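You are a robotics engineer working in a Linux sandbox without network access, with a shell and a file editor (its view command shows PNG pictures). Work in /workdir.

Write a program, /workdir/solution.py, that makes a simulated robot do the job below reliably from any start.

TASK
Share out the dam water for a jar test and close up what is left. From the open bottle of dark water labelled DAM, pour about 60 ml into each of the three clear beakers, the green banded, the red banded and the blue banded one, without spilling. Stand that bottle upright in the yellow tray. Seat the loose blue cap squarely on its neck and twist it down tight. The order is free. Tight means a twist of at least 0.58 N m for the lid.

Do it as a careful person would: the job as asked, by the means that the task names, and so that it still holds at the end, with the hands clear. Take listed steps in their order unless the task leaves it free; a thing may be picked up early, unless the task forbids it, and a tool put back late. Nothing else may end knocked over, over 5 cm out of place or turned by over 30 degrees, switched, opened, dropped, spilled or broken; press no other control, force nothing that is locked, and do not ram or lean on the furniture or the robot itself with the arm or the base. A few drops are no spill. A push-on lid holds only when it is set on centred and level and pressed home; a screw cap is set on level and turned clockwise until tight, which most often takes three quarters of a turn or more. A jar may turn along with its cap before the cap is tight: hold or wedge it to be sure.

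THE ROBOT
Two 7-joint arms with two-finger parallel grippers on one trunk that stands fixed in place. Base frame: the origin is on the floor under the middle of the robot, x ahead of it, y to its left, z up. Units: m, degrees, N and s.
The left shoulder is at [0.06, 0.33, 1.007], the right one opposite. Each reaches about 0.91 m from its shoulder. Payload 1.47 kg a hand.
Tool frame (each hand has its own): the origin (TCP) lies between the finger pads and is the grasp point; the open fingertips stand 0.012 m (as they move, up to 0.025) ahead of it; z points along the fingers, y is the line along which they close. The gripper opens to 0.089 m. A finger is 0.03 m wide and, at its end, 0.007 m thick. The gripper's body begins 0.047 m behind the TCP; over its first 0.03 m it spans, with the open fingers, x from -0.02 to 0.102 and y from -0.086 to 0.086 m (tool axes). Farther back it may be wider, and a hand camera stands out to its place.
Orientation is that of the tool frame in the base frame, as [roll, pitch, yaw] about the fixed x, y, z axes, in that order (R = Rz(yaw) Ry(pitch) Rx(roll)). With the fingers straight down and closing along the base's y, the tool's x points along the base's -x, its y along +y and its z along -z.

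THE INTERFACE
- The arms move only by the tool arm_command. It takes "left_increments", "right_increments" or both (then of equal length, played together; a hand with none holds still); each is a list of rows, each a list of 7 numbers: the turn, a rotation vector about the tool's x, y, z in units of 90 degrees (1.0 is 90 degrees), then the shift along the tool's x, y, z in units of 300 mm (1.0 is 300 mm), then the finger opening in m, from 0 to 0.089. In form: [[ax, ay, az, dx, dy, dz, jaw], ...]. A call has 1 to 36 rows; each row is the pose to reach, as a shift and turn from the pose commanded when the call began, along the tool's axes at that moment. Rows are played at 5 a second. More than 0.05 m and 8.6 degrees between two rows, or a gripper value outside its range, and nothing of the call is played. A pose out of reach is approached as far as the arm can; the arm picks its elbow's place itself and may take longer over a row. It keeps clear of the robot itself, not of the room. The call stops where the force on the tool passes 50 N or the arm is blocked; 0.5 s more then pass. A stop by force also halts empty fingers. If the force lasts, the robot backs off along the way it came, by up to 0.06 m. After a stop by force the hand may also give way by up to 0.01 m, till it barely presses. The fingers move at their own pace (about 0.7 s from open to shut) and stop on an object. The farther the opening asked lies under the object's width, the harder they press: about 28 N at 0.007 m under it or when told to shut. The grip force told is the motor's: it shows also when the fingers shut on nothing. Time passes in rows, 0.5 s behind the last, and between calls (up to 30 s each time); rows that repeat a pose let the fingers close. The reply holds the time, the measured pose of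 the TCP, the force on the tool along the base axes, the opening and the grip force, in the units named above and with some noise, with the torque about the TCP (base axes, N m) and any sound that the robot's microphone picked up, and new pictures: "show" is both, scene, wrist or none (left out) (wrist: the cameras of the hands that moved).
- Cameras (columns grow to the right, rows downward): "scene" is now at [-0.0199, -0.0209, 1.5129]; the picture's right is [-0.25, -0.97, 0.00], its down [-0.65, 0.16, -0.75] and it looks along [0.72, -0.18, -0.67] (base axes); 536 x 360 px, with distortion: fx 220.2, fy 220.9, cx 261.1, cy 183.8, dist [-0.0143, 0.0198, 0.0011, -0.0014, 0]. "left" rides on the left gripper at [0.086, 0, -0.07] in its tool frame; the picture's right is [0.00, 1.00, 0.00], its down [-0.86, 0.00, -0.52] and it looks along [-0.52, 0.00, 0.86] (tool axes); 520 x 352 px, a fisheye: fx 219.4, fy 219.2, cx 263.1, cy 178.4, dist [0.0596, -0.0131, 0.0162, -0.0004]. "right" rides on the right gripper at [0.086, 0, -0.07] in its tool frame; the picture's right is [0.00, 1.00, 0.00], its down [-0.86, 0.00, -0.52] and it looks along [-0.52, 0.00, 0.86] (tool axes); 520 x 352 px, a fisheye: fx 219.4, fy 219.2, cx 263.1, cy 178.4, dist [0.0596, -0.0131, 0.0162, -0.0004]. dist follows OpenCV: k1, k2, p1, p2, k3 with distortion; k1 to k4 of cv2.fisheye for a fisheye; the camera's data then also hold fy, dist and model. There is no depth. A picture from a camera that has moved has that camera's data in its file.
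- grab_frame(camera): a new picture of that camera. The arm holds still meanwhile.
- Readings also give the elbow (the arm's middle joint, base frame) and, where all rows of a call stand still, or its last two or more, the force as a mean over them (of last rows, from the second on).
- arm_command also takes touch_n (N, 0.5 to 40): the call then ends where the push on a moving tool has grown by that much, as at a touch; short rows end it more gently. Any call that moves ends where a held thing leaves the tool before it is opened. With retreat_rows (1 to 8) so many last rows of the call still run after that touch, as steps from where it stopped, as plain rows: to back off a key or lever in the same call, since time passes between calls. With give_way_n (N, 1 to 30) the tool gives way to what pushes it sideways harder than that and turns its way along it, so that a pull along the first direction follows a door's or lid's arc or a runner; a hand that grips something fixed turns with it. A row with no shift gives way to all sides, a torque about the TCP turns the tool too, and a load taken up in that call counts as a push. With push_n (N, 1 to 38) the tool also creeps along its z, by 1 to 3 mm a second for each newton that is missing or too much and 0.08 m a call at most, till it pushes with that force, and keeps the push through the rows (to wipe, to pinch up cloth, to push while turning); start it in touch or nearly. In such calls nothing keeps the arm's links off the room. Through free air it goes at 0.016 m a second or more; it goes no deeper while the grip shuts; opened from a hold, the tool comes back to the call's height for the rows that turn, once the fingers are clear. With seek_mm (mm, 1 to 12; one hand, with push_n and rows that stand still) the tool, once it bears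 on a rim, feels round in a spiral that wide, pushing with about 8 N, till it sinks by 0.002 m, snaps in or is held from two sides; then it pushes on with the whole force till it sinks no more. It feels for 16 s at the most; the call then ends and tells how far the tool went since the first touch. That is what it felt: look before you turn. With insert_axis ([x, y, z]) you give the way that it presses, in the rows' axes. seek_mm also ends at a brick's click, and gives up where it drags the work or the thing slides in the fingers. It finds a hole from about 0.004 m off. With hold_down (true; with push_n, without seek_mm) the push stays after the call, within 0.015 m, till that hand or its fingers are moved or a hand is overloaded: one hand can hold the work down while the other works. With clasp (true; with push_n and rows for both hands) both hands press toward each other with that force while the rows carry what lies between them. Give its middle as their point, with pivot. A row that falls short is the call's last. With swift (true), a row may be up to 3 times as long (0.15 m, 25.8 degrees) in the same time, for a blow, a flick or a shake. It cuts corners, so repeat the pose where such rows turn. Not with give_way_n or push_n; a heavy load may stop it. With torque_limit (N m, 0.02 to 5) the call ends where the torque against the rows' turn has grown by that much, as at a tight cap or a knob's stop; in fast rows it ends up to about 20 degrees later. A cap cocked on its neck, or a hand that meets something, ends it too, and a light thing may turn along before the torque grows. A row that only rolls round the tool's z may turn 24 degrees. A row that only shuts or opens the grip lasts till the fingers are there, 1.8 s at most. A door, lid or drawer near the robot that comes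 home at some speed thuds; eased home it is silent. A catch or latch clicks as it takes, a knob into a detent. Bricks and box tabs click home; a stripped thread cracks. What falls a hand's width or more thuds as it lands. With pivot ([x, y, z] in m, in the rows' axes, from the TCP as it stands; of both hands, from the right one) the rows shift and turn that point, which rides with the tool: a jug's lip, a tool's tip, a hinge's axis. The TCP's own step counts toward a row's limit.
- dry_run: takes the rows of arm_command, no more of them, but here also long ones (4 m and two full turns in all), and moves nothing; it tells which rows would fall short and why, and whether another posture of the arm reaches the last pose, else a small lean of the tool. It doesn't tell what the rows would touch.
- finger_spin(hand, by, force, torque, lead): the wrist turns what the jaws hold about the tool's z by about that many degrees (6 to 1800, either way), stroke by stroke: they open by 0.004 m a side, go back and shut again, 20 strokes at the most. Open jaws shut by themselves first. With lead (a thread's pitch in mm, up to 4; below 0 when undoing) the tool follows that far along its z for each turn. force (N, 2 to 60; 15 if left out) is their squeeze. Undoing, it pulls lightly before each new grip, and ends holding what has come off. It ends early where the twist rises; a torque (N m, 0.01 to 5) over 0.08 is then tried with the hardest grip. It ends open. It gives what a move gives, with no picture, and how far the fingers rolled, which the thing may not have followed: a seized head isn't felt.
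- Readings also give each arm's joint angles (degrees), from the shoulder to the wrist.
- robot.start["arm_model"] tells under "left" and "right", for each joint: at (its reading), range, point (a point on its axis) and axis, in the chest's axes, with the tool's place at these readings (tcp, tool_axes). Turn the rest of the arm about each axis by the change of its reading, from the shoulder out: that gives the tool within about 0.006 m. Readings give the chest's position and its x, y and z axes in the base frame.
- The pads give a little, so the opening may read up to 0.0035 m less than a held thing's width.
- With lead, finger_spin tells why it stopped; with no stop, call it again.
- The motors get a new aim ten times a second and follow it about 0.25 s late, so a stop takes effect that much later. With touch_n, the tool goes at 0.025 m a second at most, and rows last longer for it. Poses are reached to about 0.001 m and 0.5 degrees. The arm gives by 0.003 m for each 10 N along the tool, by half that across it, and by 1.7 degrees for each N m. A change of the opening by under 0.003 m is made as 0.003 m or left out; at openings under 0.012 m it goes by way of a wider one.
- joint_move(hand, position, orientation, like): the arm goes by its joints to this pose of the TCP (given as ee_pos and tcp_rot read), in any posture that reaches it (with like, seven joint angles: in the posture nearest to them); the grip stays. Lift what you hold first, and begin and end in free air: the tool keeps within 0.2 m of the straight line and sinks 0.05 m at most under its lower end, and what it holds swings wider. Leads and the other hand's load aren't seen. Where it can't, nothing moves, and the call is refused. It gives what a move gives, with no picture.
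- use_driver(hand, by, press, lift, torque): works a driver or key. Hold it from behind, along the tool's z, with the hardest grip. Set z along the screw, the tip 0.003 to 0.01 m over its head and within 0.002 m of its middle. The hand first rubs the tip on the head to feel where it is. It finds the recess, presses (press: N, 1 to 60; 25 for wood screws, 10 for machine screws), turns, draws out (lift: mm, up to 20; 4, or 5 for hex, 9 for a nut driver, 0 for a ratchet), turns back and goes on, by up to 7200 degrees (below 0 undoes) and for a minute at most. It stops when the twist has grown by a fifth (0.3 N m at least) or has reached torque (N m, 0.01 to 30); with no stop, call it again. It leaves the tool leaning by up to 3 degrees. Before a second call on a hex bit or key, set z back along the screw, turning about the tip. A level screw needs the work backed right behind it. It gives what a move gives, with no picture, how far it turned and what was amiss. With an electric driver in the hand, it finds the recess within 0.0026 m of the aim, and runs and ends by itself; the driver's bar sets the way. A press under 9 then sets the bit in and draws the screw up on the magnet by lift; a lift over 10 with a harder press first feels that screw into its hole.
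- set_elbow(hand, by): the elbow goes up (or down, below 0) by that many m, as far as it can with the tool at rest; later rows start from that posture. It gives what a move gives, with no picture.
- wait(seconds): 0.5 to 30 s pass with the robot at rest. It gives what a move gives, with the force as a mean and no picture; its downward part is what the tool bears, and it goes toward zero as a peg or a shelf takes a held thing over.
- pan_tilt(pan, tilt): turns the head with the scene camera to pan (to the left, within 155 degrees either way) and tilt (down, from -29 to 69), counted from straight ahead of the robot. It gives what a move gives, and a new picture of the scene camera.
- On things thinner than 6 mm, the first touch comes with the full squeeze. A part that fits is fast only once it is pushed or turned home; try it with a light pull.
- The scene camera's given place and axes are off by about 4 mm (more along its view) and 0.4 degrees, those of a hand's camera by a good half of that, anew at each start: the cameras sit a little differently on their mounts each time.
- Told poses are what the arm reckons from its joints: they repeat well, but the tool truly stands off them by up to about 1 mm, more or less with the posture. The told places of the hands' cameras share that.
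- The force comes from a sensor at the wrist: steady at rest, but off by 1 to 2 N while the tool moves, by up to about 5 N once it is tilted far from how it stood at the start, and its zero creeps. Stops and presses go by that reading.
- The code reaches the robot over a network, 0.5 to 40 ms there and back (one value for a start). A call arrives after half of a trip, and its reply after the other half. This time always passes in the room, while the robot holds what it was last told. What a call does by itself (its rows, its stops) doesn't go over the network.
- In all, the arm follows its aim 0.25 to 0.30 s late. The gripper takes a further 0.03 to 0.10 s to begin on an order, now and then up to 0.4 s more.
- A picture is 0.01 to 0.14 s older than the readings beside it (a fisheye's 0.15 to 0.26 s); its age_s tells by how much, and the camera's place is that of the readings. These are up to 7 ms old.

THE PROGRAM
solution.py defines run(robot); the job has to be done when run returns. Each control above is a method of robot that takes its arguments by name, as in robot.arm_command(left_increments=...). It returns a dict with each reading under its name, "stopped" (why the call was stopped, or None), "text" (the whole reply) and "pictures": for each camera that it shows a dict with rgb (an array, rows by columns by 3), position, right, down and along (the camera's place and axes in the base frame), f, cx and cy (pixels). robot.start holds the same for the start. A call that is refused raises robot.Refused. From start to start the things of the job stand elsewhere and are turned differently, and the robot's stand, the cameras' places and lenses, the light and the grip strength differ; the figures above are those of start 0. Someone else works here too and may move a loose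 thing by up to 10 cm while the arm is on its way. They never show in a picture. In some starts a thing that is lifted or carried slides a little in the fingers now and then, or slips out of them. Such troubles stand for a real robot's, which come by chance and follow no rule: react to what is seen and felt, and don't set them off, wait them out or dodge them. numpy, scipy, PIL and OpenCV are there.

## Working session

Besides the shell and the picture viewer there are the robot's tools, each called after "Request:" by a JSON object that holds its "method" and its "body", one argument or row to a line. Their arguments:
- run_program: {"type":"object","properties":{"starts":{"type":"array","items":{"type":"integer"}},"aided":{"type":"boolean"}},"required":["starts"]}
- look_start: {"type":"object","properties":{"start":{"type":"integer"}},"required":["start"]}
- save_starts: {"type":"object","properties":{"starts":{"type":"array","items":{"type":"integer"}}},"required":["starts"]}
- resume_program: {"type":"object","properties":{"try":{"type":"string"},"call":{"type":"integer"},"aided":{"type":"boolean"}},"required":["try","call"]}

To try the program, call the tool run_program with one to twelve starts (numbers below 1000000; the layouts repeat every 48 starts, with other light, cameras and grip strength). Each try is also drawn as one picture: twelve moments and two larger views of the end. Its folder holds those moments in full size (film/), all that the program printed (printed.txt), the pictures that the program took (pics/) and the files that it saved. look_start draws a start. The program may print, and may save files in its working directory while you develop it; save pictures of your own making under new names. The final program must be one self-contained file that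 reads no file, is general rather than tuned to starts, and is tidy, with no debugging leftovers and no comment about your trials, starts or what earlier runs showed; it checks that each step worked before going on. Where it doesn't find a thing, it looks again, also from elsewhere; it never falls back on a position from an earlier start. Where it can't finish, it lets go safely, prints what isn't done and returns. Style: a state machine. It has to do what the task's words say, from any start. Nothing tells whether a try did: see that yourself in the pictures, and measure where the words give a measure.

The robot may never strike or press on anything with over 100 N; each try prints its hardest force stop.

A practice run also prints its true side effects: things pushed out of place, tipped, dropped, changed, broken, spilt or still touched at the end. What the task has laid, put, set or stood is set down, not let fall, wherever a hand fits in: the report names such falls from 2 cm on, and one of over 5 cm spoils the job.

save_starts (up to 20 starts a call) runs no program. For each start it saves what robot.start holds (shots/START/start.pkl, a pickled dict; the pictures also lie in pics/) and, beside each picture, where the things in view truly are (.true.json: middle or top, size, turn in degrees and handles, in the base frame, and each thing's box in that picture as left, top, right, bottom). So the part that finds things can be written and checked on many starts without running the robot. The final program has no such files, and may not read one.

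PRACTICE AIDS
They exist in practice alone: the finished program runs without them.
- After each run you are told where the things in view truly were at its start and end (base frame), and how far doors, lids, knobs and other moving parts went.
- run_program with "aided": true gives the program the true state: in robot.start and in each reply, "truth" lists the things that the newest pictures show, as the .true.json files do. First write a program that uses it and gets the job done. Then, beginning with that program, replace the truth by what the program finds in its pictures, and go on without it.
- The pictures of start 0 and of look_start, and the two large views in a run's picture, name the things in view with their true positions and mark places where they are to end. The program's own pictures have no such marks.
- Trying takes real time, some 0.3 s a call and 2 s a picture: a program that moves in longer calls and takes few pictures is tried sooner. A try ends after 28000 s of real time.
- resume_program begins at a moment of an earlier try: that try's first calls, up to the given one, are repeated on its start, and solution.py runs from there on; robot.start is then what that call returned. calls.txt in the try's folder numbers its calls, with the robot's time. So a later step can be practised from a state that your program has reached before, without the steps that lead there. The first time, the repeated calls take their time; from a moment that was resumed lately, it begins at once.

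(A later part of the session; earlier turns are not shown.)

```bash
cd /workdir/dev; cat p1_vision.py
```

```text
# --------------------------------------------------------------------------- seeing

Circle = namedtuple('Circle', 'centre radius support')


class View:
    """One picture, as maps of brightness and colour that are read at points of the room."""

    def __init__(self, picture, hidden=()):
        self.pic = picture
        self.eye = np.asarray(picture['position'], float)
        rgb = picture['rgb'].astype(np.float32) + 1.0
        tint = (rgb / rgb.mean(2, keepdims=True)).reshape(-1, 3)
        grey = (np.abs(tint - 1).max(1) < 0.13) & (rgb.mean(2).ravel() > 45)
        if grey.sum() > 1000:
            rgb = rgb / np.median(tint[grey], 0)
        r, g, b = rgb.transpose(2, 0, 1)
        scale = rgb.max(2) + 25
        self.maps = {'light': np.log(rgb.mean(2) + 12),
                     'dark': 1 - rgb.mean(2) / 255,
                     'blue': (b - 0.75 * r - 0.25 * g) / scale,
                     'blue edge': (b - 0.75 * r - 0.25 * g) / 255,
                     'green': (g - np.maximum(r, b)) / scale,
                     'red': (r - g - np.abs(g - b)) / scale,
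                     'yellow': (np.minimum(r, 1.3 * g) - b - 0.5 * np.abs(r - 1.3 * g)) / scale}
        blind = self._blind_spots(hidden)
        for values in self.maps.values():
            values[blind] = np.nan

    def _blind_spots(self, hidden):
        """Pixels outside the lens's circle or behind the given balls (x, y, z, radius)."""
        pic = self.pic
        rows, columns = np.indices(pic['rgb'].shape[:2])
        rays = np.stack([(columns - pic['cx']) / pic['f'], (rows - pic['cy']) / pic['fy']], -1)
        blind = np.zeros(rows.shape, np.uint8)
        if pic['model'] == 'fisheye':
            blind[np.linalg.norm(rays, axis=-1) > 1.14] = 1
        for *centre, radius in hidden:
            sight = np.array(centre) - self.eye
            length = np.linalg.norm(sight)
            if length < 1.2 * radius or sight @ pic['along'] < 0:
                continue
            across = np.linalg.svd(sight[None])[2][1:] * radius / math.sqrt(1 - (radius / length) ** 2)
            outline = self.pixels(centre + spokes(16)[:, :2] @ across)
            cv2.fillConvexPoly(blind, np.clip(outline, -2000, 2000).astype(np.int32), 1)
        return blind > 0

    def pixels(self, points):
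        pic, k = self.pic, self.pic['dist']
        d = np.asarray(points, float) - self.eye
        x, y, z = d @ pic['right'], d @ pic['down'], d @ pic['along']
        if pic['model'] == 'fisheye':
            r = np.maximum(np.hypot(x, y), 1e-9)
            t = np.arctan2(r, z)
            s = t * np.polyval([k[3], k[2], k[1], k[0], 1], np.minimum(t, 1.5) ** 2) / r
            u, v = x * s, y * s
        else:
            x, y = x / np.maximum(z, 1e-3), y / np.maximum(z, 1e-3)
            r2 = np.minimum(x * x + y * y, 4.0)
            s = np.polyval([k[4], k[1], k[0], 1], r2)
            u = x * s + 2 * k[2] * x * y + k[3] * (r2 + 2 * x * x)
            v = y * s + k[2] * (r2 + 2 * y * y) + 2 * k[3] * x * y
        return np.stack([pic['cx'] + pic['f'] * u, pic['cy'] + pic['fy'] * v], -1)

    def read(self, name, points):
        """A map's values at a two-dimensional array of points; NaN where they are not seen."""
        where = np.clip(self.pixels(points), -99, 9999).astype(np.float32)
        return cv2.remap(self.maps[name], where[..., 0], where[..., 1], cv2.INTER_LINEAR,
                         borderMode=cv2.BORDER_CONSTANT, borderValue=float('nan'))


def spokes(count):
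    """Level unit vectors evenly round the compass."""
    angles = np.arange(count) * 2 * math.pi / count
    return np.stack([np.cos(angles), np.sin(angles), np.zeros(count)], -1)


def grid(box, cell, height):
    """Points that cover a box (x from, x to, y from, y to) at a height over the bench."""
    x, y = np.meshgrid(np.arange(box[0], box[1], cell), np.arange(box[2], box[3], cell), indexing='ij')
    return np.stack([x, y, np.full(x.shape, BENCH + height)], -1)


def around(place, reach):
    return place[0] - reach, place[0] + reach, place[1] - reach, place[1] + reach


# How a round thing shows from above: the map, the height of its top, the radius at which the
# map stands out, the radii at which it does not, and the contrast that counts in full.
Mark = namedtuple('Mark', 'map height on off contrast')
MARKS = {'beaker': Mark('light', RIM_H, RIM_R, (RIM_R - 0.0055, RIM_R + 0.0055), 0.10),
         'bottle': Mark('blue', RING_H, 0.019, (0.009, 0.028), 0.10),
         'cap': Mark('blue', CAP_H, 0.015, (0.034,), 0.20),
         'closed': Mark('blue', CLOSED_H + CAP_H, 0.015, (0.034,), 0.20)}


def find_marks(view, mark, box, least=0.5, most=8):
    """Places in a box where a mark shows, best first, each with its score from 0 to 1."""
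    cell, pad = 0.002, 24
    points = grid(np.add(box, np.array([-1, 1, -1, 1]) * pad * cell), cell, mark.height)
    values = view.read(mark.map, points)
    rows, columns = np.array(values.shape) - 2 * pad

    def at(offset):
        i, j = np.round(offset[:2] / cell).astype(int) + pad
        return values[i:i + rows, j:j + columns]

    total, seen = np.zeros((rows, columns), np.float32), np.zeros((rows, columns), np.float32)
    for spoke in spokes(32):
        rise = at(spoke * mark.on) - np.max([at(spoke * r) for r in mark.off], 0)
        seen += np.isfinite(rise)
        total += np.nan_to_num(np.clip(rise / mark.contrast, -0.3, 1))
    score = total / np.maximum(seen, 22)
    found = []
    while len(found) < most and score.max() > least:
        i, j = np.unravel_index(score.argmax(), score.shape)
        found.append((points[i + pad, j + pad, :2], float(score[i, j])))
        score[max(i - 14, 0):i + 15, max(j - 14, 0):j + 15] = 0
    return found


def trace(view, name, points, outward, reach, least, ridge=False):
    """How far outward of each point the map falls off (or has a ridge); NaN where it doesn't."""
    pixel = np.linalg.norm(points.mean(0) - view.eye) / view.pic['f']
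    step = min(pixel / 3, 0.0003)
    blur = max(pixel, 0.0011 if ridge else 0.0) / step
    pad = int(3 * blur) + 1
    count = int(reach / step) + pad
    offsets = np.arange(-count, count + 1) * step
    profile = view.read(name, points[:, None] + offsets[:, None] * outward[:, None])
    order = 2 if ridge else 1
    response = -gaussian_filter1d(profile, blur, order=order, truncate=3) * blur ** order * 2.5
    response = np.nan_to_num(response[:, pad:-pad], nan=-1.0)
    best = response.argmax(1)
    inner = np.clip(best, 1, response.shape[1] - 2)
    a, b, c = (response[np.arange(len(best)), inner + k] for k in (-1, 0, 1))
    good = (best == inner) & (b > least) & (a > 0) & (c > 0)
    fine = 0.5 * (a - c) / np.minimum(a - 2 * b + c, -1e-9)
    return np.where(good, offsets[inner + pad] + fine * step, np.nan)


def fit_offsets(design, offsets, slack, leeway):
    """Three numbers that explain most traced offsets to within `slack`, and the share that fit."""
    count, seen = len(offsets), np.isfinite(offsets)
    design, offsets = design[seen], offsets[seen]
    if len(offsets) < 8:
        return np.zeros(3), 0.0
    picks = np.random.default_rng(0).integers(len(offsets), size=(120, 3))
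    prior = np.diag((slack / np.array(leeway)) ** 2)
    some = design[picks].transpose(0, 2, 1)
    tries = np.linalg.solve(some @ design[picks] + 0.1 * prior, some @ offsets[picks][..., None])[..., 0]
    fit = tries[np.minimum(np.abs(tries @ design.T - offsets), 2 * slack).sum(1).argmin()]
    for _ in range(6):
        weight = np.maximum(1 - ((design @ fit - offsets) / (2.5 * slack)) ** 2, 0) ** 2
        fit = np.linalg.solve(design.T * weight @ design + prior, design.T * weight @ offsets)
    return fit, float((np.abs(design @ fit - offsets) < 1.5 * slack).sum() / count)


def fit_circle(outward, offsets, slack):
    """The shift (x, y) and growth of a circle that explain radial offsets, and the share that fit."""
    return fit_offsets(np.c_[outward[:, :2], np.ones(len(outward))], offsets, slack, (0.02, 0.02, 0.002))


def fit_rim(view, place):
    """A beaker's bright rim near a place."""
    out, centre, radius = spokes(96), above(place, RIM_H), RIM_R
    slack = max(0.0004, 0.5 * np.linalg.norm(centre - view.eye) / view.pic['f'])
    for reach in (0.006, 0.003):
        offsets = trace(view, 'light', centre + out * radius, out, reach, 0.04, ridge=True)
        fit, support = fit_circle(out, offsets, slack)
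        centre, radius = centre + [fit[0], fit[1], 0], radius + fit[2]
    return Circle(centre, radius, support)


# The blue parts are drums as wide as the cap: how high their tops are, and how tall they are
BLUE_DRUMS = {'bottle': (RING_H + 0.001, 0.002), 'cap': (CAP_H, CAP_H), 'closed': (CLOSED_H + CAP_H, CAP_H + 0.005)}


def drum_outline(view, top, radius, tall, out):
    """Points of a drum's outline: on its lower edge towards the camera, else on its upper one."""
    edge = top + out * radius
    return edge - np.outer(((view.eye - edge) * out).sum(1) > 0, UP * tall)


def match_drum(view, top, tall, shifts):
    """Of a blue drum's top shifted in many ways, the one whose outline shows best, and how well (0 to 1)."""
    out = spokes(32)
    edge = shifts[:, None] + drum_outline(view, top, CAP_R, tall, out)
    across = out * max(0.0015, np.linalg.norm(top - view.eye) / view.pic['f'])
    rise = np.clip((view.read('blue', edge - across) - view.read('blue', edge + across)) / 0.2, -0.4, 1)
    scores = np.nansum(rise, 1) / np.maximum(np.isfinite(rise).sum(1), 24)
    return top + shifts[scores.argmax()], float(scores.max())


def fit_blue(view, top, tall):
    """The outline of an upright blue drum with its top near a point."""
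    out, centre, radius = spokes(96), top, CAP_R
    pixel = np.linalg.norm(centre - view.eye) / view.pic['f']
    for reach in (0.002 + pixel, 0.001 + pixel):
        edge = drum_outline(view, centre, radius, tall, out)
        fit, support = fit_circle(out, trace(view, 'blue edge', edge, out, reach, 0.02), max(0.0003, pixel / 2))
        centre, radius = centre + [fit[0], fit[1], 0], radius + fit[2]
    return Circle(centre, radius, support)


def band_colour(view, place):
    """The colour of the band of a beaker at a place, or None."""
    band = np.stack([above(place, BAND_H + dz) + spokes(48) * RIM_R for dz in (-0.004, 0.0, 0.004)])
    shares = {}
    for colour, least in zip(BEAKERS, (0.05, 0.08, 0.10)):
        values = view.read(colour, band)
        shares[colour] = (values > least).sum() / max(np.isfinite(values).sum(), 60)
    second, first = sorted(shares, key=shares.get)[1:]
    return first if shares[first] > max(0.12, 1.5 * shares[second]) else None


Sighting = namedtuple('Sighting', 'place worth')


def sighting(view, circle, score):
    """A thing's place; it is worth more the clearer and the nearer it was seen."""
    return Sighting(circle.centre[:2], score * circle.support / np.linalg.norm(circle.centre - view.eye))


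def see_beakers(view, box, known):
    """Sightings of the beakers in a box, by colour: that of the one known to be there, or of the band."""
    found = {}
    for place, score in find_marks(view, MARKS['beaker'], box, least=0.4):
        rim = fit_rim(view, place)
        there = [colour for colour in BEAKERS if colour in known and apart(known[colour], rim.centre) < 0.02]
        colour = there[0] if there else band_colour(view, rim.centre)
        if colour and colour not in found and rim.support > 0.45 and abs(rim.radius - RIM_R) < 0.003:
            found[colour] = sighting(view, rim, score)
    return found


def see_blue(view, box, kind):
    """A sighting of the open bottle's neck ring, the loose cap or the closed bottle, or None."""
    height, tall = BLUE_DRUMS[kind]
    shifts, found = np.mgrid[-18:19:1.5, -18:19:1.5, 0:1].reshape(3, -1).T / 1000, []
    for place, _ in find_marks(view, MARKS[kind], box, least=0.45, most=5):
        top, score = match_drum(view, above(place, height), tall, shifts)
        outline = fit_blue(view, top, tall)
        middle = view.read('blue', outline.centre + spokes(12) * np.array([0.003, 0.009])[:, None, None])
        solid = (middle > 0.12).mean() > 0.7
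        sized = abs(outline.radius - CAP_R) < 0.002 + np.linalg.norm(top - view.eye) / view.pic['f']
        if solid != (kind == 'bottle') and sized and outline.support > 0.45 and score > (0.72 if solid else 0.45):
            found.append((score * outline.support, sighting(view, outline, score)))
    return max(found, key=lambda each: each[0])[1] if found else None


def see_held(picture, frame, kind):
    """How far a thing between the fingers lies from a frame, in that frame's axes; None if unseen."""
    view = View({**picture, 'position': (picture['position'] - frame.p) @ frame.R,
                 **{axis: picture[axis] @ frame.R for axis in ('right', 'down', 'along')}})
    height, tall = BLUE_DRUMS[kind]
    top = match_drum(view, UP * height, tall, np.mgrid[-15:16:1.5, -6:7:1.5, -20:21:2].reshape(3, -1).T / 1000)[0]
    for _ in range(2):
        outline = fit_blue(view, top, tall)
        top = view.eye + (outline.centre - view.eye) * CAP_R / outline.radius
    return top - UP * height if outline.support > 0.35 else None


def see_tray(views, box):
    """The yellow tray's middle (x, y) and turn, and the share of its area and border that fit."""
    cell, border = 0.005, 0.02
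    box = np.add(box, (-0.15, 0.15, -0.15, 0.15))
    votes = 0
    for view in views:
        yellow = np.minimum(*(view.read('yellow', grid(box, cell, h)) for h in (0.0, TRAY_H)))
        votes = votes + np.where(np.isnan(yellow), 0.0, np.where(yellow > 0.25, 1.0, -0.6))
    votes = np.clip(votes, -1, 1).astype(np.float32)
    local = grid(around((0, 0), 0.1925), cell, 0.0) + [cell / 2, cell / 2, 0]
    best = (None, 0.0)
    for yaw in range(0, 180, 4):
        beyond = (np.abs(local @ turn(UP, yaw))[..., :2] - TRAY_HALF).max(-1)
        shape = np.where(beyond < 0, 1.0, np.where(beyond < border, -1.0, 0.0)).astype(np.float32)
        score = cv2.filter2D(votes, -1, shape / np.abs(shape).sum(), borderType=cv2.BORDER_CONSTANT)
        i, j = np.unravel_index(score.argmax(), score.shape)
        if score[i, j] > best[1]:
            best = (np.array([box[0] + i * cell, box[2] + j * cell, yaw]), float(score[i, j]))
    return best


def see_bench_edge(views):
    """How far ahead the bench's light top begins."""
    points = grid((0.42, 0.76, -0.6, 0.6), 0.004, 0.0)
    rise = 0
    for view in views:
        light = view.read('light', points)
        steps = light[4:] - light[:-4]
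        rise = rise + np.nansum(np.clip(steps, -0.25, 0.25), 1)
    return float(points[2 + gaussian_filter1d(rise, 1.0).argmax(), 0, 0])


def see_water(view, place):
    """The millilitres in the beaker under the camera, or None if that can't be told.

    The rim's size fixes where the beaker stands from the camera; the level is the height at
    which the dark water meets the wall.  A thin layer has no clear edge and goes by its shade.
    """
    rim = fit_rim(view, place)
    if rim.support < 0.3 or abs(rim.radius - RIM_R) > 0.004:
        return None
    foot = view.eye + (rim.centre - view.eye) * RIM_R / rim.radius - UP * RIM_H
    out = spokes(144)
    wall = foot + out * WATER_R
    lever = ((wall - view.eye) * out).sum(1)
    floor = 1 - view.read('dark', foot + UP * 0.01 + out * np.array([0.006, 0.012, 0.018])[:, None, None])
    dry = 1 - view.read('dark', wall[lever > 0.03] + UP * np.array([0.045, 0.05, 0.055])[:, None, None])
    if np.isfinite(floor).sum() < 100 or np.isfinite(dry).sum() < 50:
        return None
    floor, dry = np.nanmedian(floor), np.nanmedian(dry)
    if floor > 0.56 * dry:
        return float(100 * max(1 - floor / dry, 0) ** 2)
    level = 0.019
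    for reach in (0.010, 0.002):
        drop = view.eye[2] - foot[2] - level
        offsets = trace(view, 'dark', wall + UP * level, out, reach, 0.25 * (dry - floor))
        fit, support = fit_offsets(np.c_[out[:, :2], lever / drop], offsets, 0.0003, (0.00005, 0.00005, 0.02))
        level += fit[2] / (1 + fit[2] / drop)
    return float(math.pi * WATER_R ** 2 * (level - WATER_FLOOR) * 1e6) if support > 0.35 else None
```

```bash
cd /workdir/dev; cat mock.py dbg.py plot.py tail_log.py tail_cal.py ed.py; nproc
```

```text
"""Offline mock: kinematics by the program's own model, perception from the truth."""
import sys,pickle,time,io,contextlib,json,os
os.environ['OMP_NUM_THREADS']='1'; os.environ['OPENBLAS_NUM_THREADS']='1'
from truth import truth
for f in ('p0_head.py','p1_vision.py','p2_model.py','p3_ways.py','p4_hand.py','p5_job.py'):
    exec(compile(open('/workdir/dev/'+f).read(),f,'exec'))
def layout(s,rng=None):
    T={k:np.array(v,float) for k,v in truth(s).items()}
    S=pickle.load(open(f'/workdir/shots/{s%48}/start.pkl','rb'))
    E=json.load(open('/workdir/dev/edges.json'))[str(s%48)]
    T['cap']=np.array(E['cap']); edge=E['edge']
    if rng is not None:
        for _ in range(200):
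            n=rng.choice(['bottle','cap','green','red','blue']); a=rng.uniform(0,6.28); p=T[n]+rng.uniform(.04,.1)*heading(math.degrees(a))[:2]
            R=Room(); R.places=T
            if edge+.04<p[0]<edge+.27 and R.beyond_tray(p)>.05 and all(apart(p,T[k])>.085 for k in T if k not in(n,'tray')):
                T[n]=p; break
    return S,T,edge
class Refused(Exception): pass
class Mock:
    Refused=Refused
    def __init__(s,S,T,edge):
        s.start=S; s.T=T; s.edge=edge; s.t=0; s.log=[]; s.water=255.; s.sh=dict.fromkeys(BEAKERS,0.)
        ch=Pose(np.array(S['chest position']),np.eye(3))
        s.m={h:ArmModel(S['arm_model'][h],ch) for h in('left','right')}
        for m in s.m.values(): m.high[3]=math.radians(181); m.low[3]=math.radians(24)
        s.q={h:np.radians(S[h+'_joint angles']) for h in s.m}; s.w=dict.fromkeys(s.m,OPEN); s.job=None
    def pose(s,h):
        t=s.m[h].links(s.q[h][None])[0]; return Pose(t.p[0],t.R[0])
    def reply(s,stopped=None,text=''):
        r={'stopped':stopped,'text':text,'t':s.t}
        for i,h in enumerate(('right','left')):
            p=s.pose(h); r[h+'_ee_pos']=p.p.tolist(); r[h+'_tcp_rot']=Rotation.from_matrix(p.R).as_euler('xyz',degrees=True).tolist()
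            r[h+'_joint angles']=np.degrees(s.q[h]).tolist(); r[h+'_width']=s.w[h]
            r[h+'_mean force']=[0,0,-(s.water*.00981+.25) if s.job.hands[i].load=='bottle' else 0]; r[h+'_moment']=[0,0,s.t]; r[h+'_ft_force']=[0,0,0]
        return r
    def goto(s,h,pose):
        for p in between(s.pose(h),pose,.03,8): s.q[h]=s.m[h].follow(s.q[h][None],stacked([p]),4)[0][0][...]
    def arm_command(s,touch_n=None,**kw):
        h='left' if 'left_increments' in kw else 'right'; rows=kw[h+'_increments']; b=s.pose(h); assert 1<=len(rows)<=36
        hand=s.job.hands[h=='left']; s.t+=.5; last=np.zeros(6)
        for r in rows:
            d=np.array(r[:6])-last; last=np.array(r[:6]); assert np.linalg.norm(d[3:])*.3<.05
            s.goto(h,Pose(b.p+b.R@np.array(r[3:6])*.3,b.R@Rotation.from_rotvec(np.array(r[:3])*math.pi/2).as_matrix())); s.t+=.2
            s.w[h]=.058 if abs(r[6]-.045)<1e-6 else .0415 if r[6]<.03 else r[6]
            if hand.load and touch_n:
                hand.pose=s.pose(h); f=hand.frame_for(hand.grip).p
                onb=hand.load=='cap' and 'bottle' in s.T and apart(f,s.T['bottle'])<.01
                if f[2]<BENCH+(SEATED_H if onb else .002):
                    if onb: s.T.pop('cap',None)
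                    else: s.T[hand.load]=f[:2]
                    return s.reply('touch')
        return s.reply()
    def dry_run(s,**kw): return {'text':'every row is in reach'}
    def joint_move(s,hand,position,orientation,like):
        g=Pose(np.array(position),Rotation.from_euler('xyz',orientation,degrees=True).as_matrix())
        s.q[hand]=s.m[hand].follow(np.radians(like)[None],stacked([g]),6)[0][0]; s.t+=4; return s.reply()
    def grab_frame(s,camera): return {'pictures':{camera:None}}
    def wait(s,seconds):
        s.t+=seconds; hand=s.job.carrier
        if hand and hand.load=='bottle':
            F=hand.frame_for(hand.grip); x=s.water-kept_at(math.degrees(math.acos(min(1,F.R[2,2])))); b=min(BEAKERS,key=lambda b:apart(s.T[b],F.p+F.R[:,2]*MOUTH_H))
            if x>0: p=max(x-4,0)/1.2; s.sh[b]+=p; s.water-=p
        return s.reply()
    def finger_spin(s,**kw): s.t+=26; return {**s.reply(text='fingers rolled: 240.0\nstrokes: 4\nstopped: the twist at the wrist rose to the torque asked for'),'fingers rolled':240.}
class MJob(Job):
    def view(s,hand): hand.pic=None; return hand
    def take_in(s,view):
        held=[h.load for h in s.hands]; seen={}
        for n,p in s.robot.T.items():
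            if n in held and not(n=='bottle' and n in s.room.places): continue
            seen[n]=Sighting(p,2.); s.room.note(n,seen[n])
        return seen
    def plan(s,hand,ways,start,jaw,touches):
        p=Job.plan(s,hand,ways,start,jaw,touches)
        if start=='here':
            d=p and p.detail
            print('   plan',hand.name,touches,None if p is None else round(p.worth,2),
              (d.beaker,round(d.yaw),round(d.towards-d.yaw),d.lift) if isinstance(d,Spout) else (np.round(d.place,3),round(math.degrees(math.asin(-d.grip.R[2,2]*.99999)))) if d else '')
            if p: s.robot.log.append((round(float(p.worth),1),touches[0],hand.name))
        return p
    def check_grip(s,*a,**k): return False
def see_held(*a): return np.zeros(3)
def main(seed,disturb,verbose):
    global see_water,see_tray,see_bench_edge
    S,T,edge=layout(seed,np.random.default_rng(seed) if disturb else None); r=Mock(S,T,edge)
    see_bench_edge=lambda v:edge; see_tray=lambda v,b:(T['tray'],.8)
    def see_water(hand,place): return r.sh[min(BEAKERS,key=lambda b:apart(T[b],place))]
    j=r.job=MJob(r); t0=time.time(); buf=io.StringIO()
    with contextlib.redirect_stdout(buf): j.run()
    out=buf.getvalue()
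    if verbose: print({k:np.round(v,3).tolist() for k,v in T.items()}); print(out)
    L=out.split('\n'); st=[l for l in L if l and not l.startswith(' ')]
    print(seed,st[-1][:40],'takes',st.count('take_bottle'),'rec',st.count('recover'),'cap',j.capper and j.capper.name,'sim %.0f cpu %.0f'%(r.t,time.time()-t0),'worst',sorted(r.log)[:2],flush=True)
if __name__=='__main__':
    a=sys.argv[1:]; d='-d' in a; v='-v' in a
    for s in [int(x) for x in a if x[0]!='-']: main(s,d,v)
import mock,sys
from mock import *
def why(s,hand,ways,jaw,touches,start='here',load=None,grip=None,n=10):
    ways=list(ways); print('ways',len(ways),hand.name,start,touches,hand.pose.p.round(3),np.degrees(hand.posture).round(),file=sys.stderr)
    on=np.r_[fingertip_balls(jaw),load_balls(load,grip),hand_balls(jaw)]; O=s.other(hand).balls(False); m0=8+len(load_balls(load,grip)); R=[]
    for w in ways:
        worst=(1,); bad=None
        P=path([hand.pose,*w.route] if start=='here' else w.route,.03,10); q=hand.posture[None] if start=='here' else hand.model.postures_for(stacked(P[:1]))
        for k,ps in enumerate(P):
            q,m=hand.model.follow(q,stacked([ps]),4); B=hand.model.balls(q,on)
            if m[0]>.002 and bad is None: bad=(k,np.degrees(q[0]).round().tolist())
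            for nm,g in s.room.gaps(B).items():
                g=g[0].copy()
                if nm in('bench',*touches): g[:m0]=1
                worst=min(worst,(float(round(g.min(),4)),nm,str(int(g.argmin())-len(on)),k))
            if start=='here':
                D=cdist(B[0,:,:3],O[:,:3])-B[0,:,3:]-O[:,3]; worst=min(worst,(float(round(D.min(),4)),'arm',str([int(a) for a in np.unravel_index(D.argmin(),D.shape)]),k))
        R.append((bad is None,worst,len(P),bad))
    R.sort(key=lambda r:(-r[0],-r[1][0]))
    for r in R[:n//2]+[r for r in R if not r[0]][:n//2]: print(r,file=sys.stderr)
orig=MJob.plan
def plan(s,hand,ways,start,jaw,touches):
    ways=list(ways); p=orig(s,hand,ways,start,jaw,touches)
    if p is None and start=='here' and touches[0] not in BEAKERS:
        why(s,hand,ways[::max(1,len(ways)//150)],jaw,touches,'here',hand.load,hand.grip)
        if not ways:
            print('spots',[np.round(x,3).tolist() for x in s.free_spots()][:40],file=sys.stderr)
            if not s.unfilled():
              for h in s.hands: why(s,h,ways_from_above(h,s.room.places['cap'],CAP_H,0.,CAP_GRIPS),CAP_JAW,('cap',),'there',n=6)
        sys.exit()
    return p
MJob.plan=plan
mock.main(int(sys.argv[1]),len(sys.argv)>2,True)
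from mock import *
def draw(S):
    ims=[]
    for s in S:
        _,T,e=layout(s); im=np.full((250,620,3),255,np.uint8); px=lambda p:(int((.78-p[1])*400),int((1.0-p[0])*400))
        cv2.line(im,px((e,.8)),px((e,-.8)),(0,0,0)); cv2.line(im,px((e+WORK_DEPTH,.8)),px((e+WORK_DEPTH,-.8)),(160,160,160))
        for n,c,r in (('green',(0,160,0),.036),('red',(0,0,220),.036),('blue',(220,0,0),.036),('bottle',(40,40,40),.03),('cap',(255,160,0),.021)): cv2.circle(im,px(T[n]),int(r*400),c,-1)
        x,y,a=T['tray']; P=[px(np.array([x,y])+turn(UP,a)[:2,:2]@(TRAY_HALF*k)) for k in ((1,1),(1,-1),(-1,-1),(-1,1))]; cv2.polylines(im,[np.array(P)],True,(0,200,220),2)
        for yy in (-.33,0,.33): cv2.line(im,px((.4,yy)),px((.43,yy)),(0,0,0))
        cv2.putText(im,str(s),(4,20),0,.7,(0,0,0)); ims.append(cv2.copyMakeBorder(im,1,1,1,1,0))
    if len(ims)%2: ims.append(ims[0]*0)
    cv2.imwrite('/tmp/m.png',np.vstack([np.hstack(ims[k:k+2]) for k in range(0,len(ims),2)]))
draw([int(a) for a in sys.argv[1:]])


_see_water, _count = see_water, itertools.count()


def see_water(view, place):
    import pickle
    seen = _see_water(view, place)
    pickle.dump((view.pic, place, seen, JOB[0].carrier.balls()), open(f'gauge_{next(_count):02d}.pkl', 'wb'))
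    return seen


JOB = []


class _Logged:
    def __init__(self, robot):
        self._robot, self._n = robot, 0

    def __getattr__(self, name):
        attr = getattr(self._robot, name)
        if name in ('start', 'Refused'):
            return attr

        def call(**kw):
            import sys
            self._n += 1
            stack, f = [], sys._getframe(1)
            while f and len(stack) < 5:
                stack.append(f.f_code.co_name); f = f.f_back
            try:
                reply = attr(**kw)
            except Exception as e:
                open('log.txt', 'a').write(f'{self._n} {name} {stack} REFUSED {e}\n'); raise
            text = reply.get('text', '')
            odd = [l for l in text.split('\n') if not l.startswith(('left_', 'right_', 't:', 'chest', 'head', 'truth'))]
            hands = {k: np.round(v, 4).tolist() for k, v in reply.items() if k.endswith(('ee_pos', 'ft_force', 'width', 'angles', 'moment'))}
            pics = ''
            open('log.txt', 'a').write(f'{self._n} {name} {"<".join(stack)} t={reply.get("t")} {odd}\n    {hands}\n')
            return reply
        return call


_init = Job.__init__


def _new_init(self, robot):
    _init(self, _Logged(robot))
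    JOB.append(self)


Job.__init__ = _new_init


def side_views(job):
    for b in BEAKERS:
        place = job.room.places[b]; best = None
        for hand in job.hands:
            ways = []
            for sw, roll, dist in itertools.product(range(-60, 61, 15), (-90, 0, 90), (0.10, 0.15)):
                yaw = hand.bearing(place) + sw
                at = Pose(above(place, 0.085 if roll else 0.05) - heading(yaw) * (dist - 0.02), tool_frame(yaw, 8) @ turn(UP, roll))
                eye = at.p + at.R @ CAMERA
                sight = np.array([[[*(eye + (above(place, 0.02) - eye) * t), 0.02] for t in np.linspace(0.1, 0.9, 9)]])
                if min(g.min() for n, g in job.room.gaps(sight).items() if n not in (b, 'bench')) > 0:
                    ways.append(Way([Pose(above(at.p, 0.24), at.R), at], (1.5 if roll else 0) - 10 * dist, None))
            plans = foresee(job.room, hand, ways, 'there', 0.02)
            if plans and (best is None or plans[0].worth > best[0].worth): best = (plans[0], hand)
        if best is None: print('no side view', b); continue
        plan, hand = best
        job.park(job.other(hand)); hand.set_jaw(0.02); hand.swing(plan.route[0], plan.posture); hand.move(plan.route[1], rest=2)
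        p = hand.picture(); import pickle; pickle.dump((p, place, job.shares[b]), open(f'side_{b}.pkl', 'wb'))
        hand.move(plan.route[0])


def run(robot):
    job = Job(robot)
    job.run()
    print('shares', job.shares)
    try:
        side_views(job)
    except Exception as e:
        print('side views failed', repr(e))
def sub(f,a,b):
    s=open(f).read(); assert s.count(a)==1,(f,a,s.count(a)); open(f,'w').write(s.replace(a,b))
def block(f,a,b,new):
    s=open(f).read(); i=s.index(a); j=s.index(b,i+1) if b else len(s); open(f,'w').write(s[:i]+new+s[j:])
2
```

```bash
cd /workdir/dev; python3 plot.py 7 13 22 41; (python3 dbg.py 7 2>&1 | tail -40 | cut -c1-220) ; (python3 dbg.py 13 2>&1 | tail -40| cut -c1-220); (python3 dbg.py 22 2>&1 | tail -40| cut -c1-220)
```

```text
ways 20 right here ('cap',) [ 0.68  -0.006  0.906] [ 26.  57.   3.  41.  -3.  82. -59.]
(True, (-0.0017, 'bottle', '-20', 9), 17, None)
(True, (-0.0017, 'bottle', '-20', 9), 17, None)
(True, (-0.0017, 'bottle', '-20', 9), 17, None)
(True, (-0.0034, 'bottle', '-20', 10), 22, None)
(True, (-0.0036, 'bottle', '-20', 9), 19, None)
(False, (0.0263, 'bottle', '-20', 10), 18, (6, [28.0, 49.0, 0.0, 30.0, -0.0, 100.0, -60.0]))
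(False, (0.0263, 'bottle', '-20', 10), 18, (6, [28.0, 49.0, 0.0, 30.0, -0.0, 100.0, -60.0]))
(False, (0.0263, 'bottle', '-20', 10), 18, (6, [28.0, 49.0, 0.0, 30.0, -0.0, 100.0, -60.0]))
(False, (0.026, 'bottle', '-20', 10), 20, (6, [28.0, 49.0, 0.0, 30.0, -0.0, 100.0, -60.0]))
(False, (0.0259, 'bottle', '-20', 11), 23, (6, [28.0, 49.0, 0.0, 30.0, -0.0, 100.0, -60.0]))
ways 28 left here ('bottle',) [0.571 0.008 1.096] [ 30.  37.  28.  51. -45. 105. 106.]
(True, (-0.0083, 'arm', '[3, 25]', 17), 22, None)
(True, (-0.0175, 'arm', '[3, 25]', 19), 31, None)
(True, (-0.0186, 'arm', '[1, 25]', 17), 23, None)
(True, (-0.0195, 'arm', '[1, 25]', 11), 22, None)
(True, (-0.0202, 'arm', '[3, 25]', 17), 24, None)
(False, (0.0198, 'arm', '[7, 25]', 16), 25, (1, [47.0, 46.0, -10.0, 30.0, -17.0, 109.0, 101.0]))
(False, (0.0137, 'arm', '[34, 33]', 21), 28, (1, [40.0, 46.0, 11.0, 30.0, -33.0, 112.0, 107.0]))
(False, (0.0118, 'arm', '[8, 25]', 13), 27, (1, [47.0, 46.0, -11.0, 30.0, -18.0, 110.0, 103.0]))
(False, (0.0026, 'arm', '[7, 25]', 26), 27, (10, [23.0, 50.0, 35.0, 30.0, -6.0, 96.0, 16.0]))
(False, (0.0013, 'arm', '[8, 25]', 12), 25, (12, [26.0, 55.0, 33.0, 30.0, -0.0, 84.0, 27.0]))
ways 180 left here ('bottle',) [ 0.523 -0.008  1.045] [123. -69. -86. 129. -36.  15. -37.]
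(True, (-0.0061, 'blue', '-7', 12), 20, None)
(True, (-0.0084, 'blue', '0', 12), 21, None)
(True, (-0.0103, 'green', '-17', 12), 20, None)
(True, (-0.0108, 'blue', '-6', 11), 20, None)
(True, (-0.0113, 'blue', '-13', 11), 19, None)
(False, (0.012, 'blue', '-26', 0), 26, (7, [175.0, -42.0, -119.0, 105.0, 5.0, -11.0, -43.0]))
(False, (0.012, 'blue', '-26', 0), 26, (8, [175.0, -43.0, -114.0, 106.0, 19.0, -14.0, -58.0]))
(False, (0.012, 'blue', '-26', 0), 27, (10, [175.0, -87.0, -85.0, 76.0, -81.0, 28.0, -8.0]))
(False, (0.012, 'blue', '-26', 0), 27, (8, [175.0, -44.0, -117.0, 106.0, -3.0, -13.0, -38.0]))
(False, (0.012, 'blue', '-26', 0), 27, (8, [175.0, -45.0, -118.0, 103.0, -4.0, -10.0, -37.0]))
```

View /tmp/m.png

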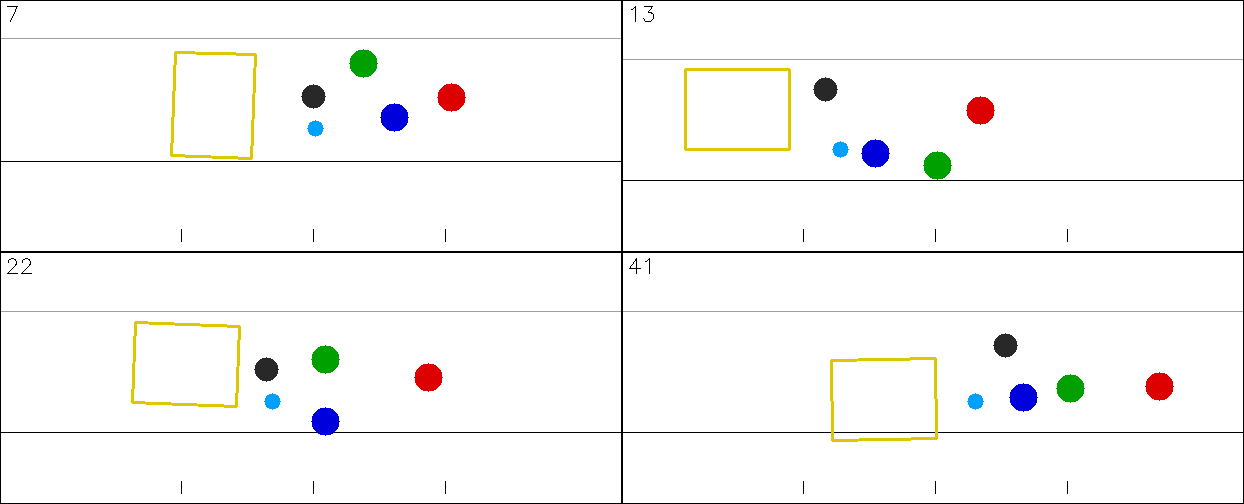

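```bash
cd /workdir/dev; python3 mock.py -v 7 13 22 2>&1 | cut -c1-200
```

```text
{'bottle': [0.645, -0.12], 'green': [0.843, -0.126], 'red': [0.759, -0.346], 'blue': [0.71, -0.204], 'tray': [0.739, 0.249, -2.0], 'cap': [0.68, -0.006]}
survey
take_bottle
   plan right ('bottle',) -1.72 (array([ 0.761, -0.002]), 22)
pour
   plan right ('green',) -0.35 ('green', -15, -60, 0.0)
   plan right ('red',) -1.5 ('red', -46, 60, 0.02)
   plan right ('blue',) -0.42 ('blue', -19, -60, 0.0)
  red: steepest 66.1, expected 40.0, seen 21.666666667087924
  red: steepest 72.7, expected 60.0, seen 59.99999999990017
pour
   plan right ('green',) -1.26 ('green', -15, -60, 0.0)
   plan right ('blue',) -0.69 ('blue', -19, -60, 0.0)
  green: steepest 77.5, expected 40.0, seen 39.999999999785445
  green: steepest 79.3, expected 60.0, seen 59.999999999954895
pour
   plan right ('blue',) -1.49 ('blue', -19, -60, 0.0)
  blue: steepest 84.5, expected 40.0, seen 40.000000000035186
  blue: steepest 86.6, expected 60.0, seen 59.999999999961005
pour
set_down
   plan right ('bottle',) -3.6 (array([ 0.645, -0.12 ]), 22)
take_cap
   plan right ('cap',) -2.31 (array([ 0.68 , -0.006]), 90)
   plan right ('cap',) None 
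  no way to carry the cap
recover
survey
take_cap
   plan right ('cap',) -2.31 (array([ 0.68 , -0.006]), 90)
   plan right ('cap',) None 
  no way to carry the cap
recover
survey
take_cap
   plan right ('cap',) -2.31 (array([ 0.68 , -0.006]), 90)
   plan right ('cap',) None 
  no way to carry the cap
recover
survey
take_cap
   plan right ('cap',) -2.31 (array([ 0.68 , -0.006]), 90)
   plan right ('cap',) None 
  no way to carry the cap
recover
survey
take_cap
   plan right ('cap',) -2.31 (array([ 0.68 , -0.006]), 90)
   plan right ('cap',) None 
  no way to carry the cap
recover
survey
recover
Not done: the cap is not tight; the bottle is not in the tray

7 Not done: the cap is not tight; the bott takes 1 rec 6 cap right sim 315 cpu 7 worst [(-3.6, 'bottle', 'right'), (-2.3, 'cap', 'right')]
{'bottle': [0.595, -0.225], 'green': [0.589, -0.006], 'red': [0.726, -0.113], 'blue': [0.62, 0.148], 'tray': [0.729, 0.494, -90.0], 'cap': [0.625, 0.3]}
survey
take_bottle
   plan left ('bottle',) -2.2 (array([0.779, 0.275]), 22)
pour
   plan left ('green',) -1.24 ('green', -92, -60, 0.02)
   plan left ('red',) -0.5 ('red', -49, -60, 0.0)
   plan left ('blue',) -0.46 ('blue', -48, 60, 0.0)
  green: steepest 66.1, expected 40.0, seen 21.666666667019737
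  green: steepest 72.7, expected 60.0, seen 59.99999999991651
pour
   plan left ('red',) -0.7 ('red', -49, -60, 0.0)
   plan left ('blue',) -0.65 ('blue', -78, -60, 0.0)
  red: steepest 77.5, expected 40.0, seen 39.999999999946404
  red: steepest 79.3, expected 60.0, seen 59.999999999909306
pour
   plan left ('blue',) -1.15 ('blue', -78, -60, 0.0)
  blue: steepest 84.5, expected 40.0, seen 40.0000000000714
  blue: steepest 86.6, expected 60.0, seen 59.999999999920604
pour
set_down
   plan left ('bottle',) -7.76 (array([ 0.595, -0.225]), 22)
take_cap
   plan left ('cap',) -2.66 (array([0.63 , 0.236]), 60)
   plan left ('cap',) -0.51 
steady_bottle
   plan right ('bottle',) -1.71 (array([ 0.595, -0.225]), 5)
seat_cap
   plan left ('bottle',) None 
  the left hand has no clear way to the bottle
recover
   plan left ('cap',) -0.53 (array([0.625, 0.3  ]), 60)
survey
take_cap
   plan left ('cap',) -3.49 (array([0.625, 0.3  ]), 60)
   plan left ('cap',) -0.36 
steady_bottle
   plan right ('bottle',) -1.71 (array([ 0.595, -0.225]), 5)
seat_cap
   plan left ('bottle',) None 
  the left hand has no clear way to the bottle
recover
   plan left ('cap',) -0.53 (array([0.625, 0.3  ]), 60)
survey
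take_cap
   plan left ('cap',) -3.49 (array([0.625, 0.3  ]), 60)
   plan left ('cap',) -0.36 
steady_bottle
   plan right ('bottle',) -1.71 (array([ 0.595, -0.225]), 5)
seat_cap
   plan left ('bottle',) None 
  the left hand has no clear way to the bottle
recover
   plan left ('cap',) -0.53 (array([0.625, 0.3  ]), 60)
survey
take_cap
   plan left ('cap',) -3.49 (array([0.625, 0.3  ]), 60)
   plan left ('cap',) -0.36 
steady_bottle
   plan right ('bottle',) -1.71 (array([ 0.595, -0.225]), 5)
seat_cap
   plan left ('bottle',) None 
  the left hand has no clear way to the bottle
recover
   plan left ('cap',) -0.53 (array([0.625, 0.3  ]), 60)
survey
take_cap
   plan left ('cap',) -3.49 (array([0.625, 0.3  ]), 60)
   plan left ('cap',) -0.36 
steady_bottle
   plan right ('bottle',) -1.71 (array([ 0.595, -0.225]), 5)
seat_cap
   plan left ('bottle',) None 
  the left hand has no clear way to the bottle
recover
   plan left ('cap',) -0.53 (array([0.625, 0.3  ]), 60)
survey
recover
Not done: the cap is not tight; the bottle is not in the tray

13 Not done: the cap is not tight; the bott takes 1 rec 6 cap left sim 464 cpu 12 worst [(-7.8, 'bottle', 'left'), (-3.5, 'cap', 'left')]
{'bottle': [0.71, 0.117], 'green': [0.735, -0.031], 'red': [0.688, -0.288], 'blue': [0.578, -0.03], 'tray': [0.721, 0.317, -92.0], 'cap': [0.63, 0.101]}
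survey
take_bottle
   plan left ('bottle',) -2.58 (array([0.71 , 0.117]), 22)
pour
   plan left ('green',) -1.87 ('green', -58, -60, 0.0)
   plan left ('red',) None 
   plan left ('blue',) -0.46 ('blue', -80, 60, 0.0)
  green: steepest 66.1, expected 40.0, seen 21.666666666666927
  green: steepest 72.7, expected 60.0, seen 59.99999999999998
pour
   plan left ('red',) None 
   plan left ('blue',) -1.52 ('blue', -80, 60, 0.0)
  blue: steepest 77.5, expected 40.0, seen 40.00000000000024
  blue: steepest 79.3, expected 60.0, seen 59.9999999999997
pour
   plan left ('red',) None 
set_down
   plan left ('bottle',) None 
  no place to set the bottle down
recover
   plan left ('bottle',) None 
  no place to put the bottle down
recover
   plan left ('bottle',) None 
  no place to put the bottle down
recover
   plan left ('bottle',) None 
  no place to put the bottle down
recover
   plan left ('bottle',) None 
  no place to put the bottle down
recover
   plan left ('bottle',) None 
  no place to put the bottle down
recover
   plan left ('bottle',) None 
  no place to put the bottle down
Not done: the red beaker has 0 ml; the cap is not tight; the bottle is not in the tray

22 Not done: the red beaker has 0 ml; the c takes 1 rec 6 cap None sim 85 cpu 5 worst [(-2.6, 'bottle', 'left'), (-1.9, 'green', 'left')]
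```

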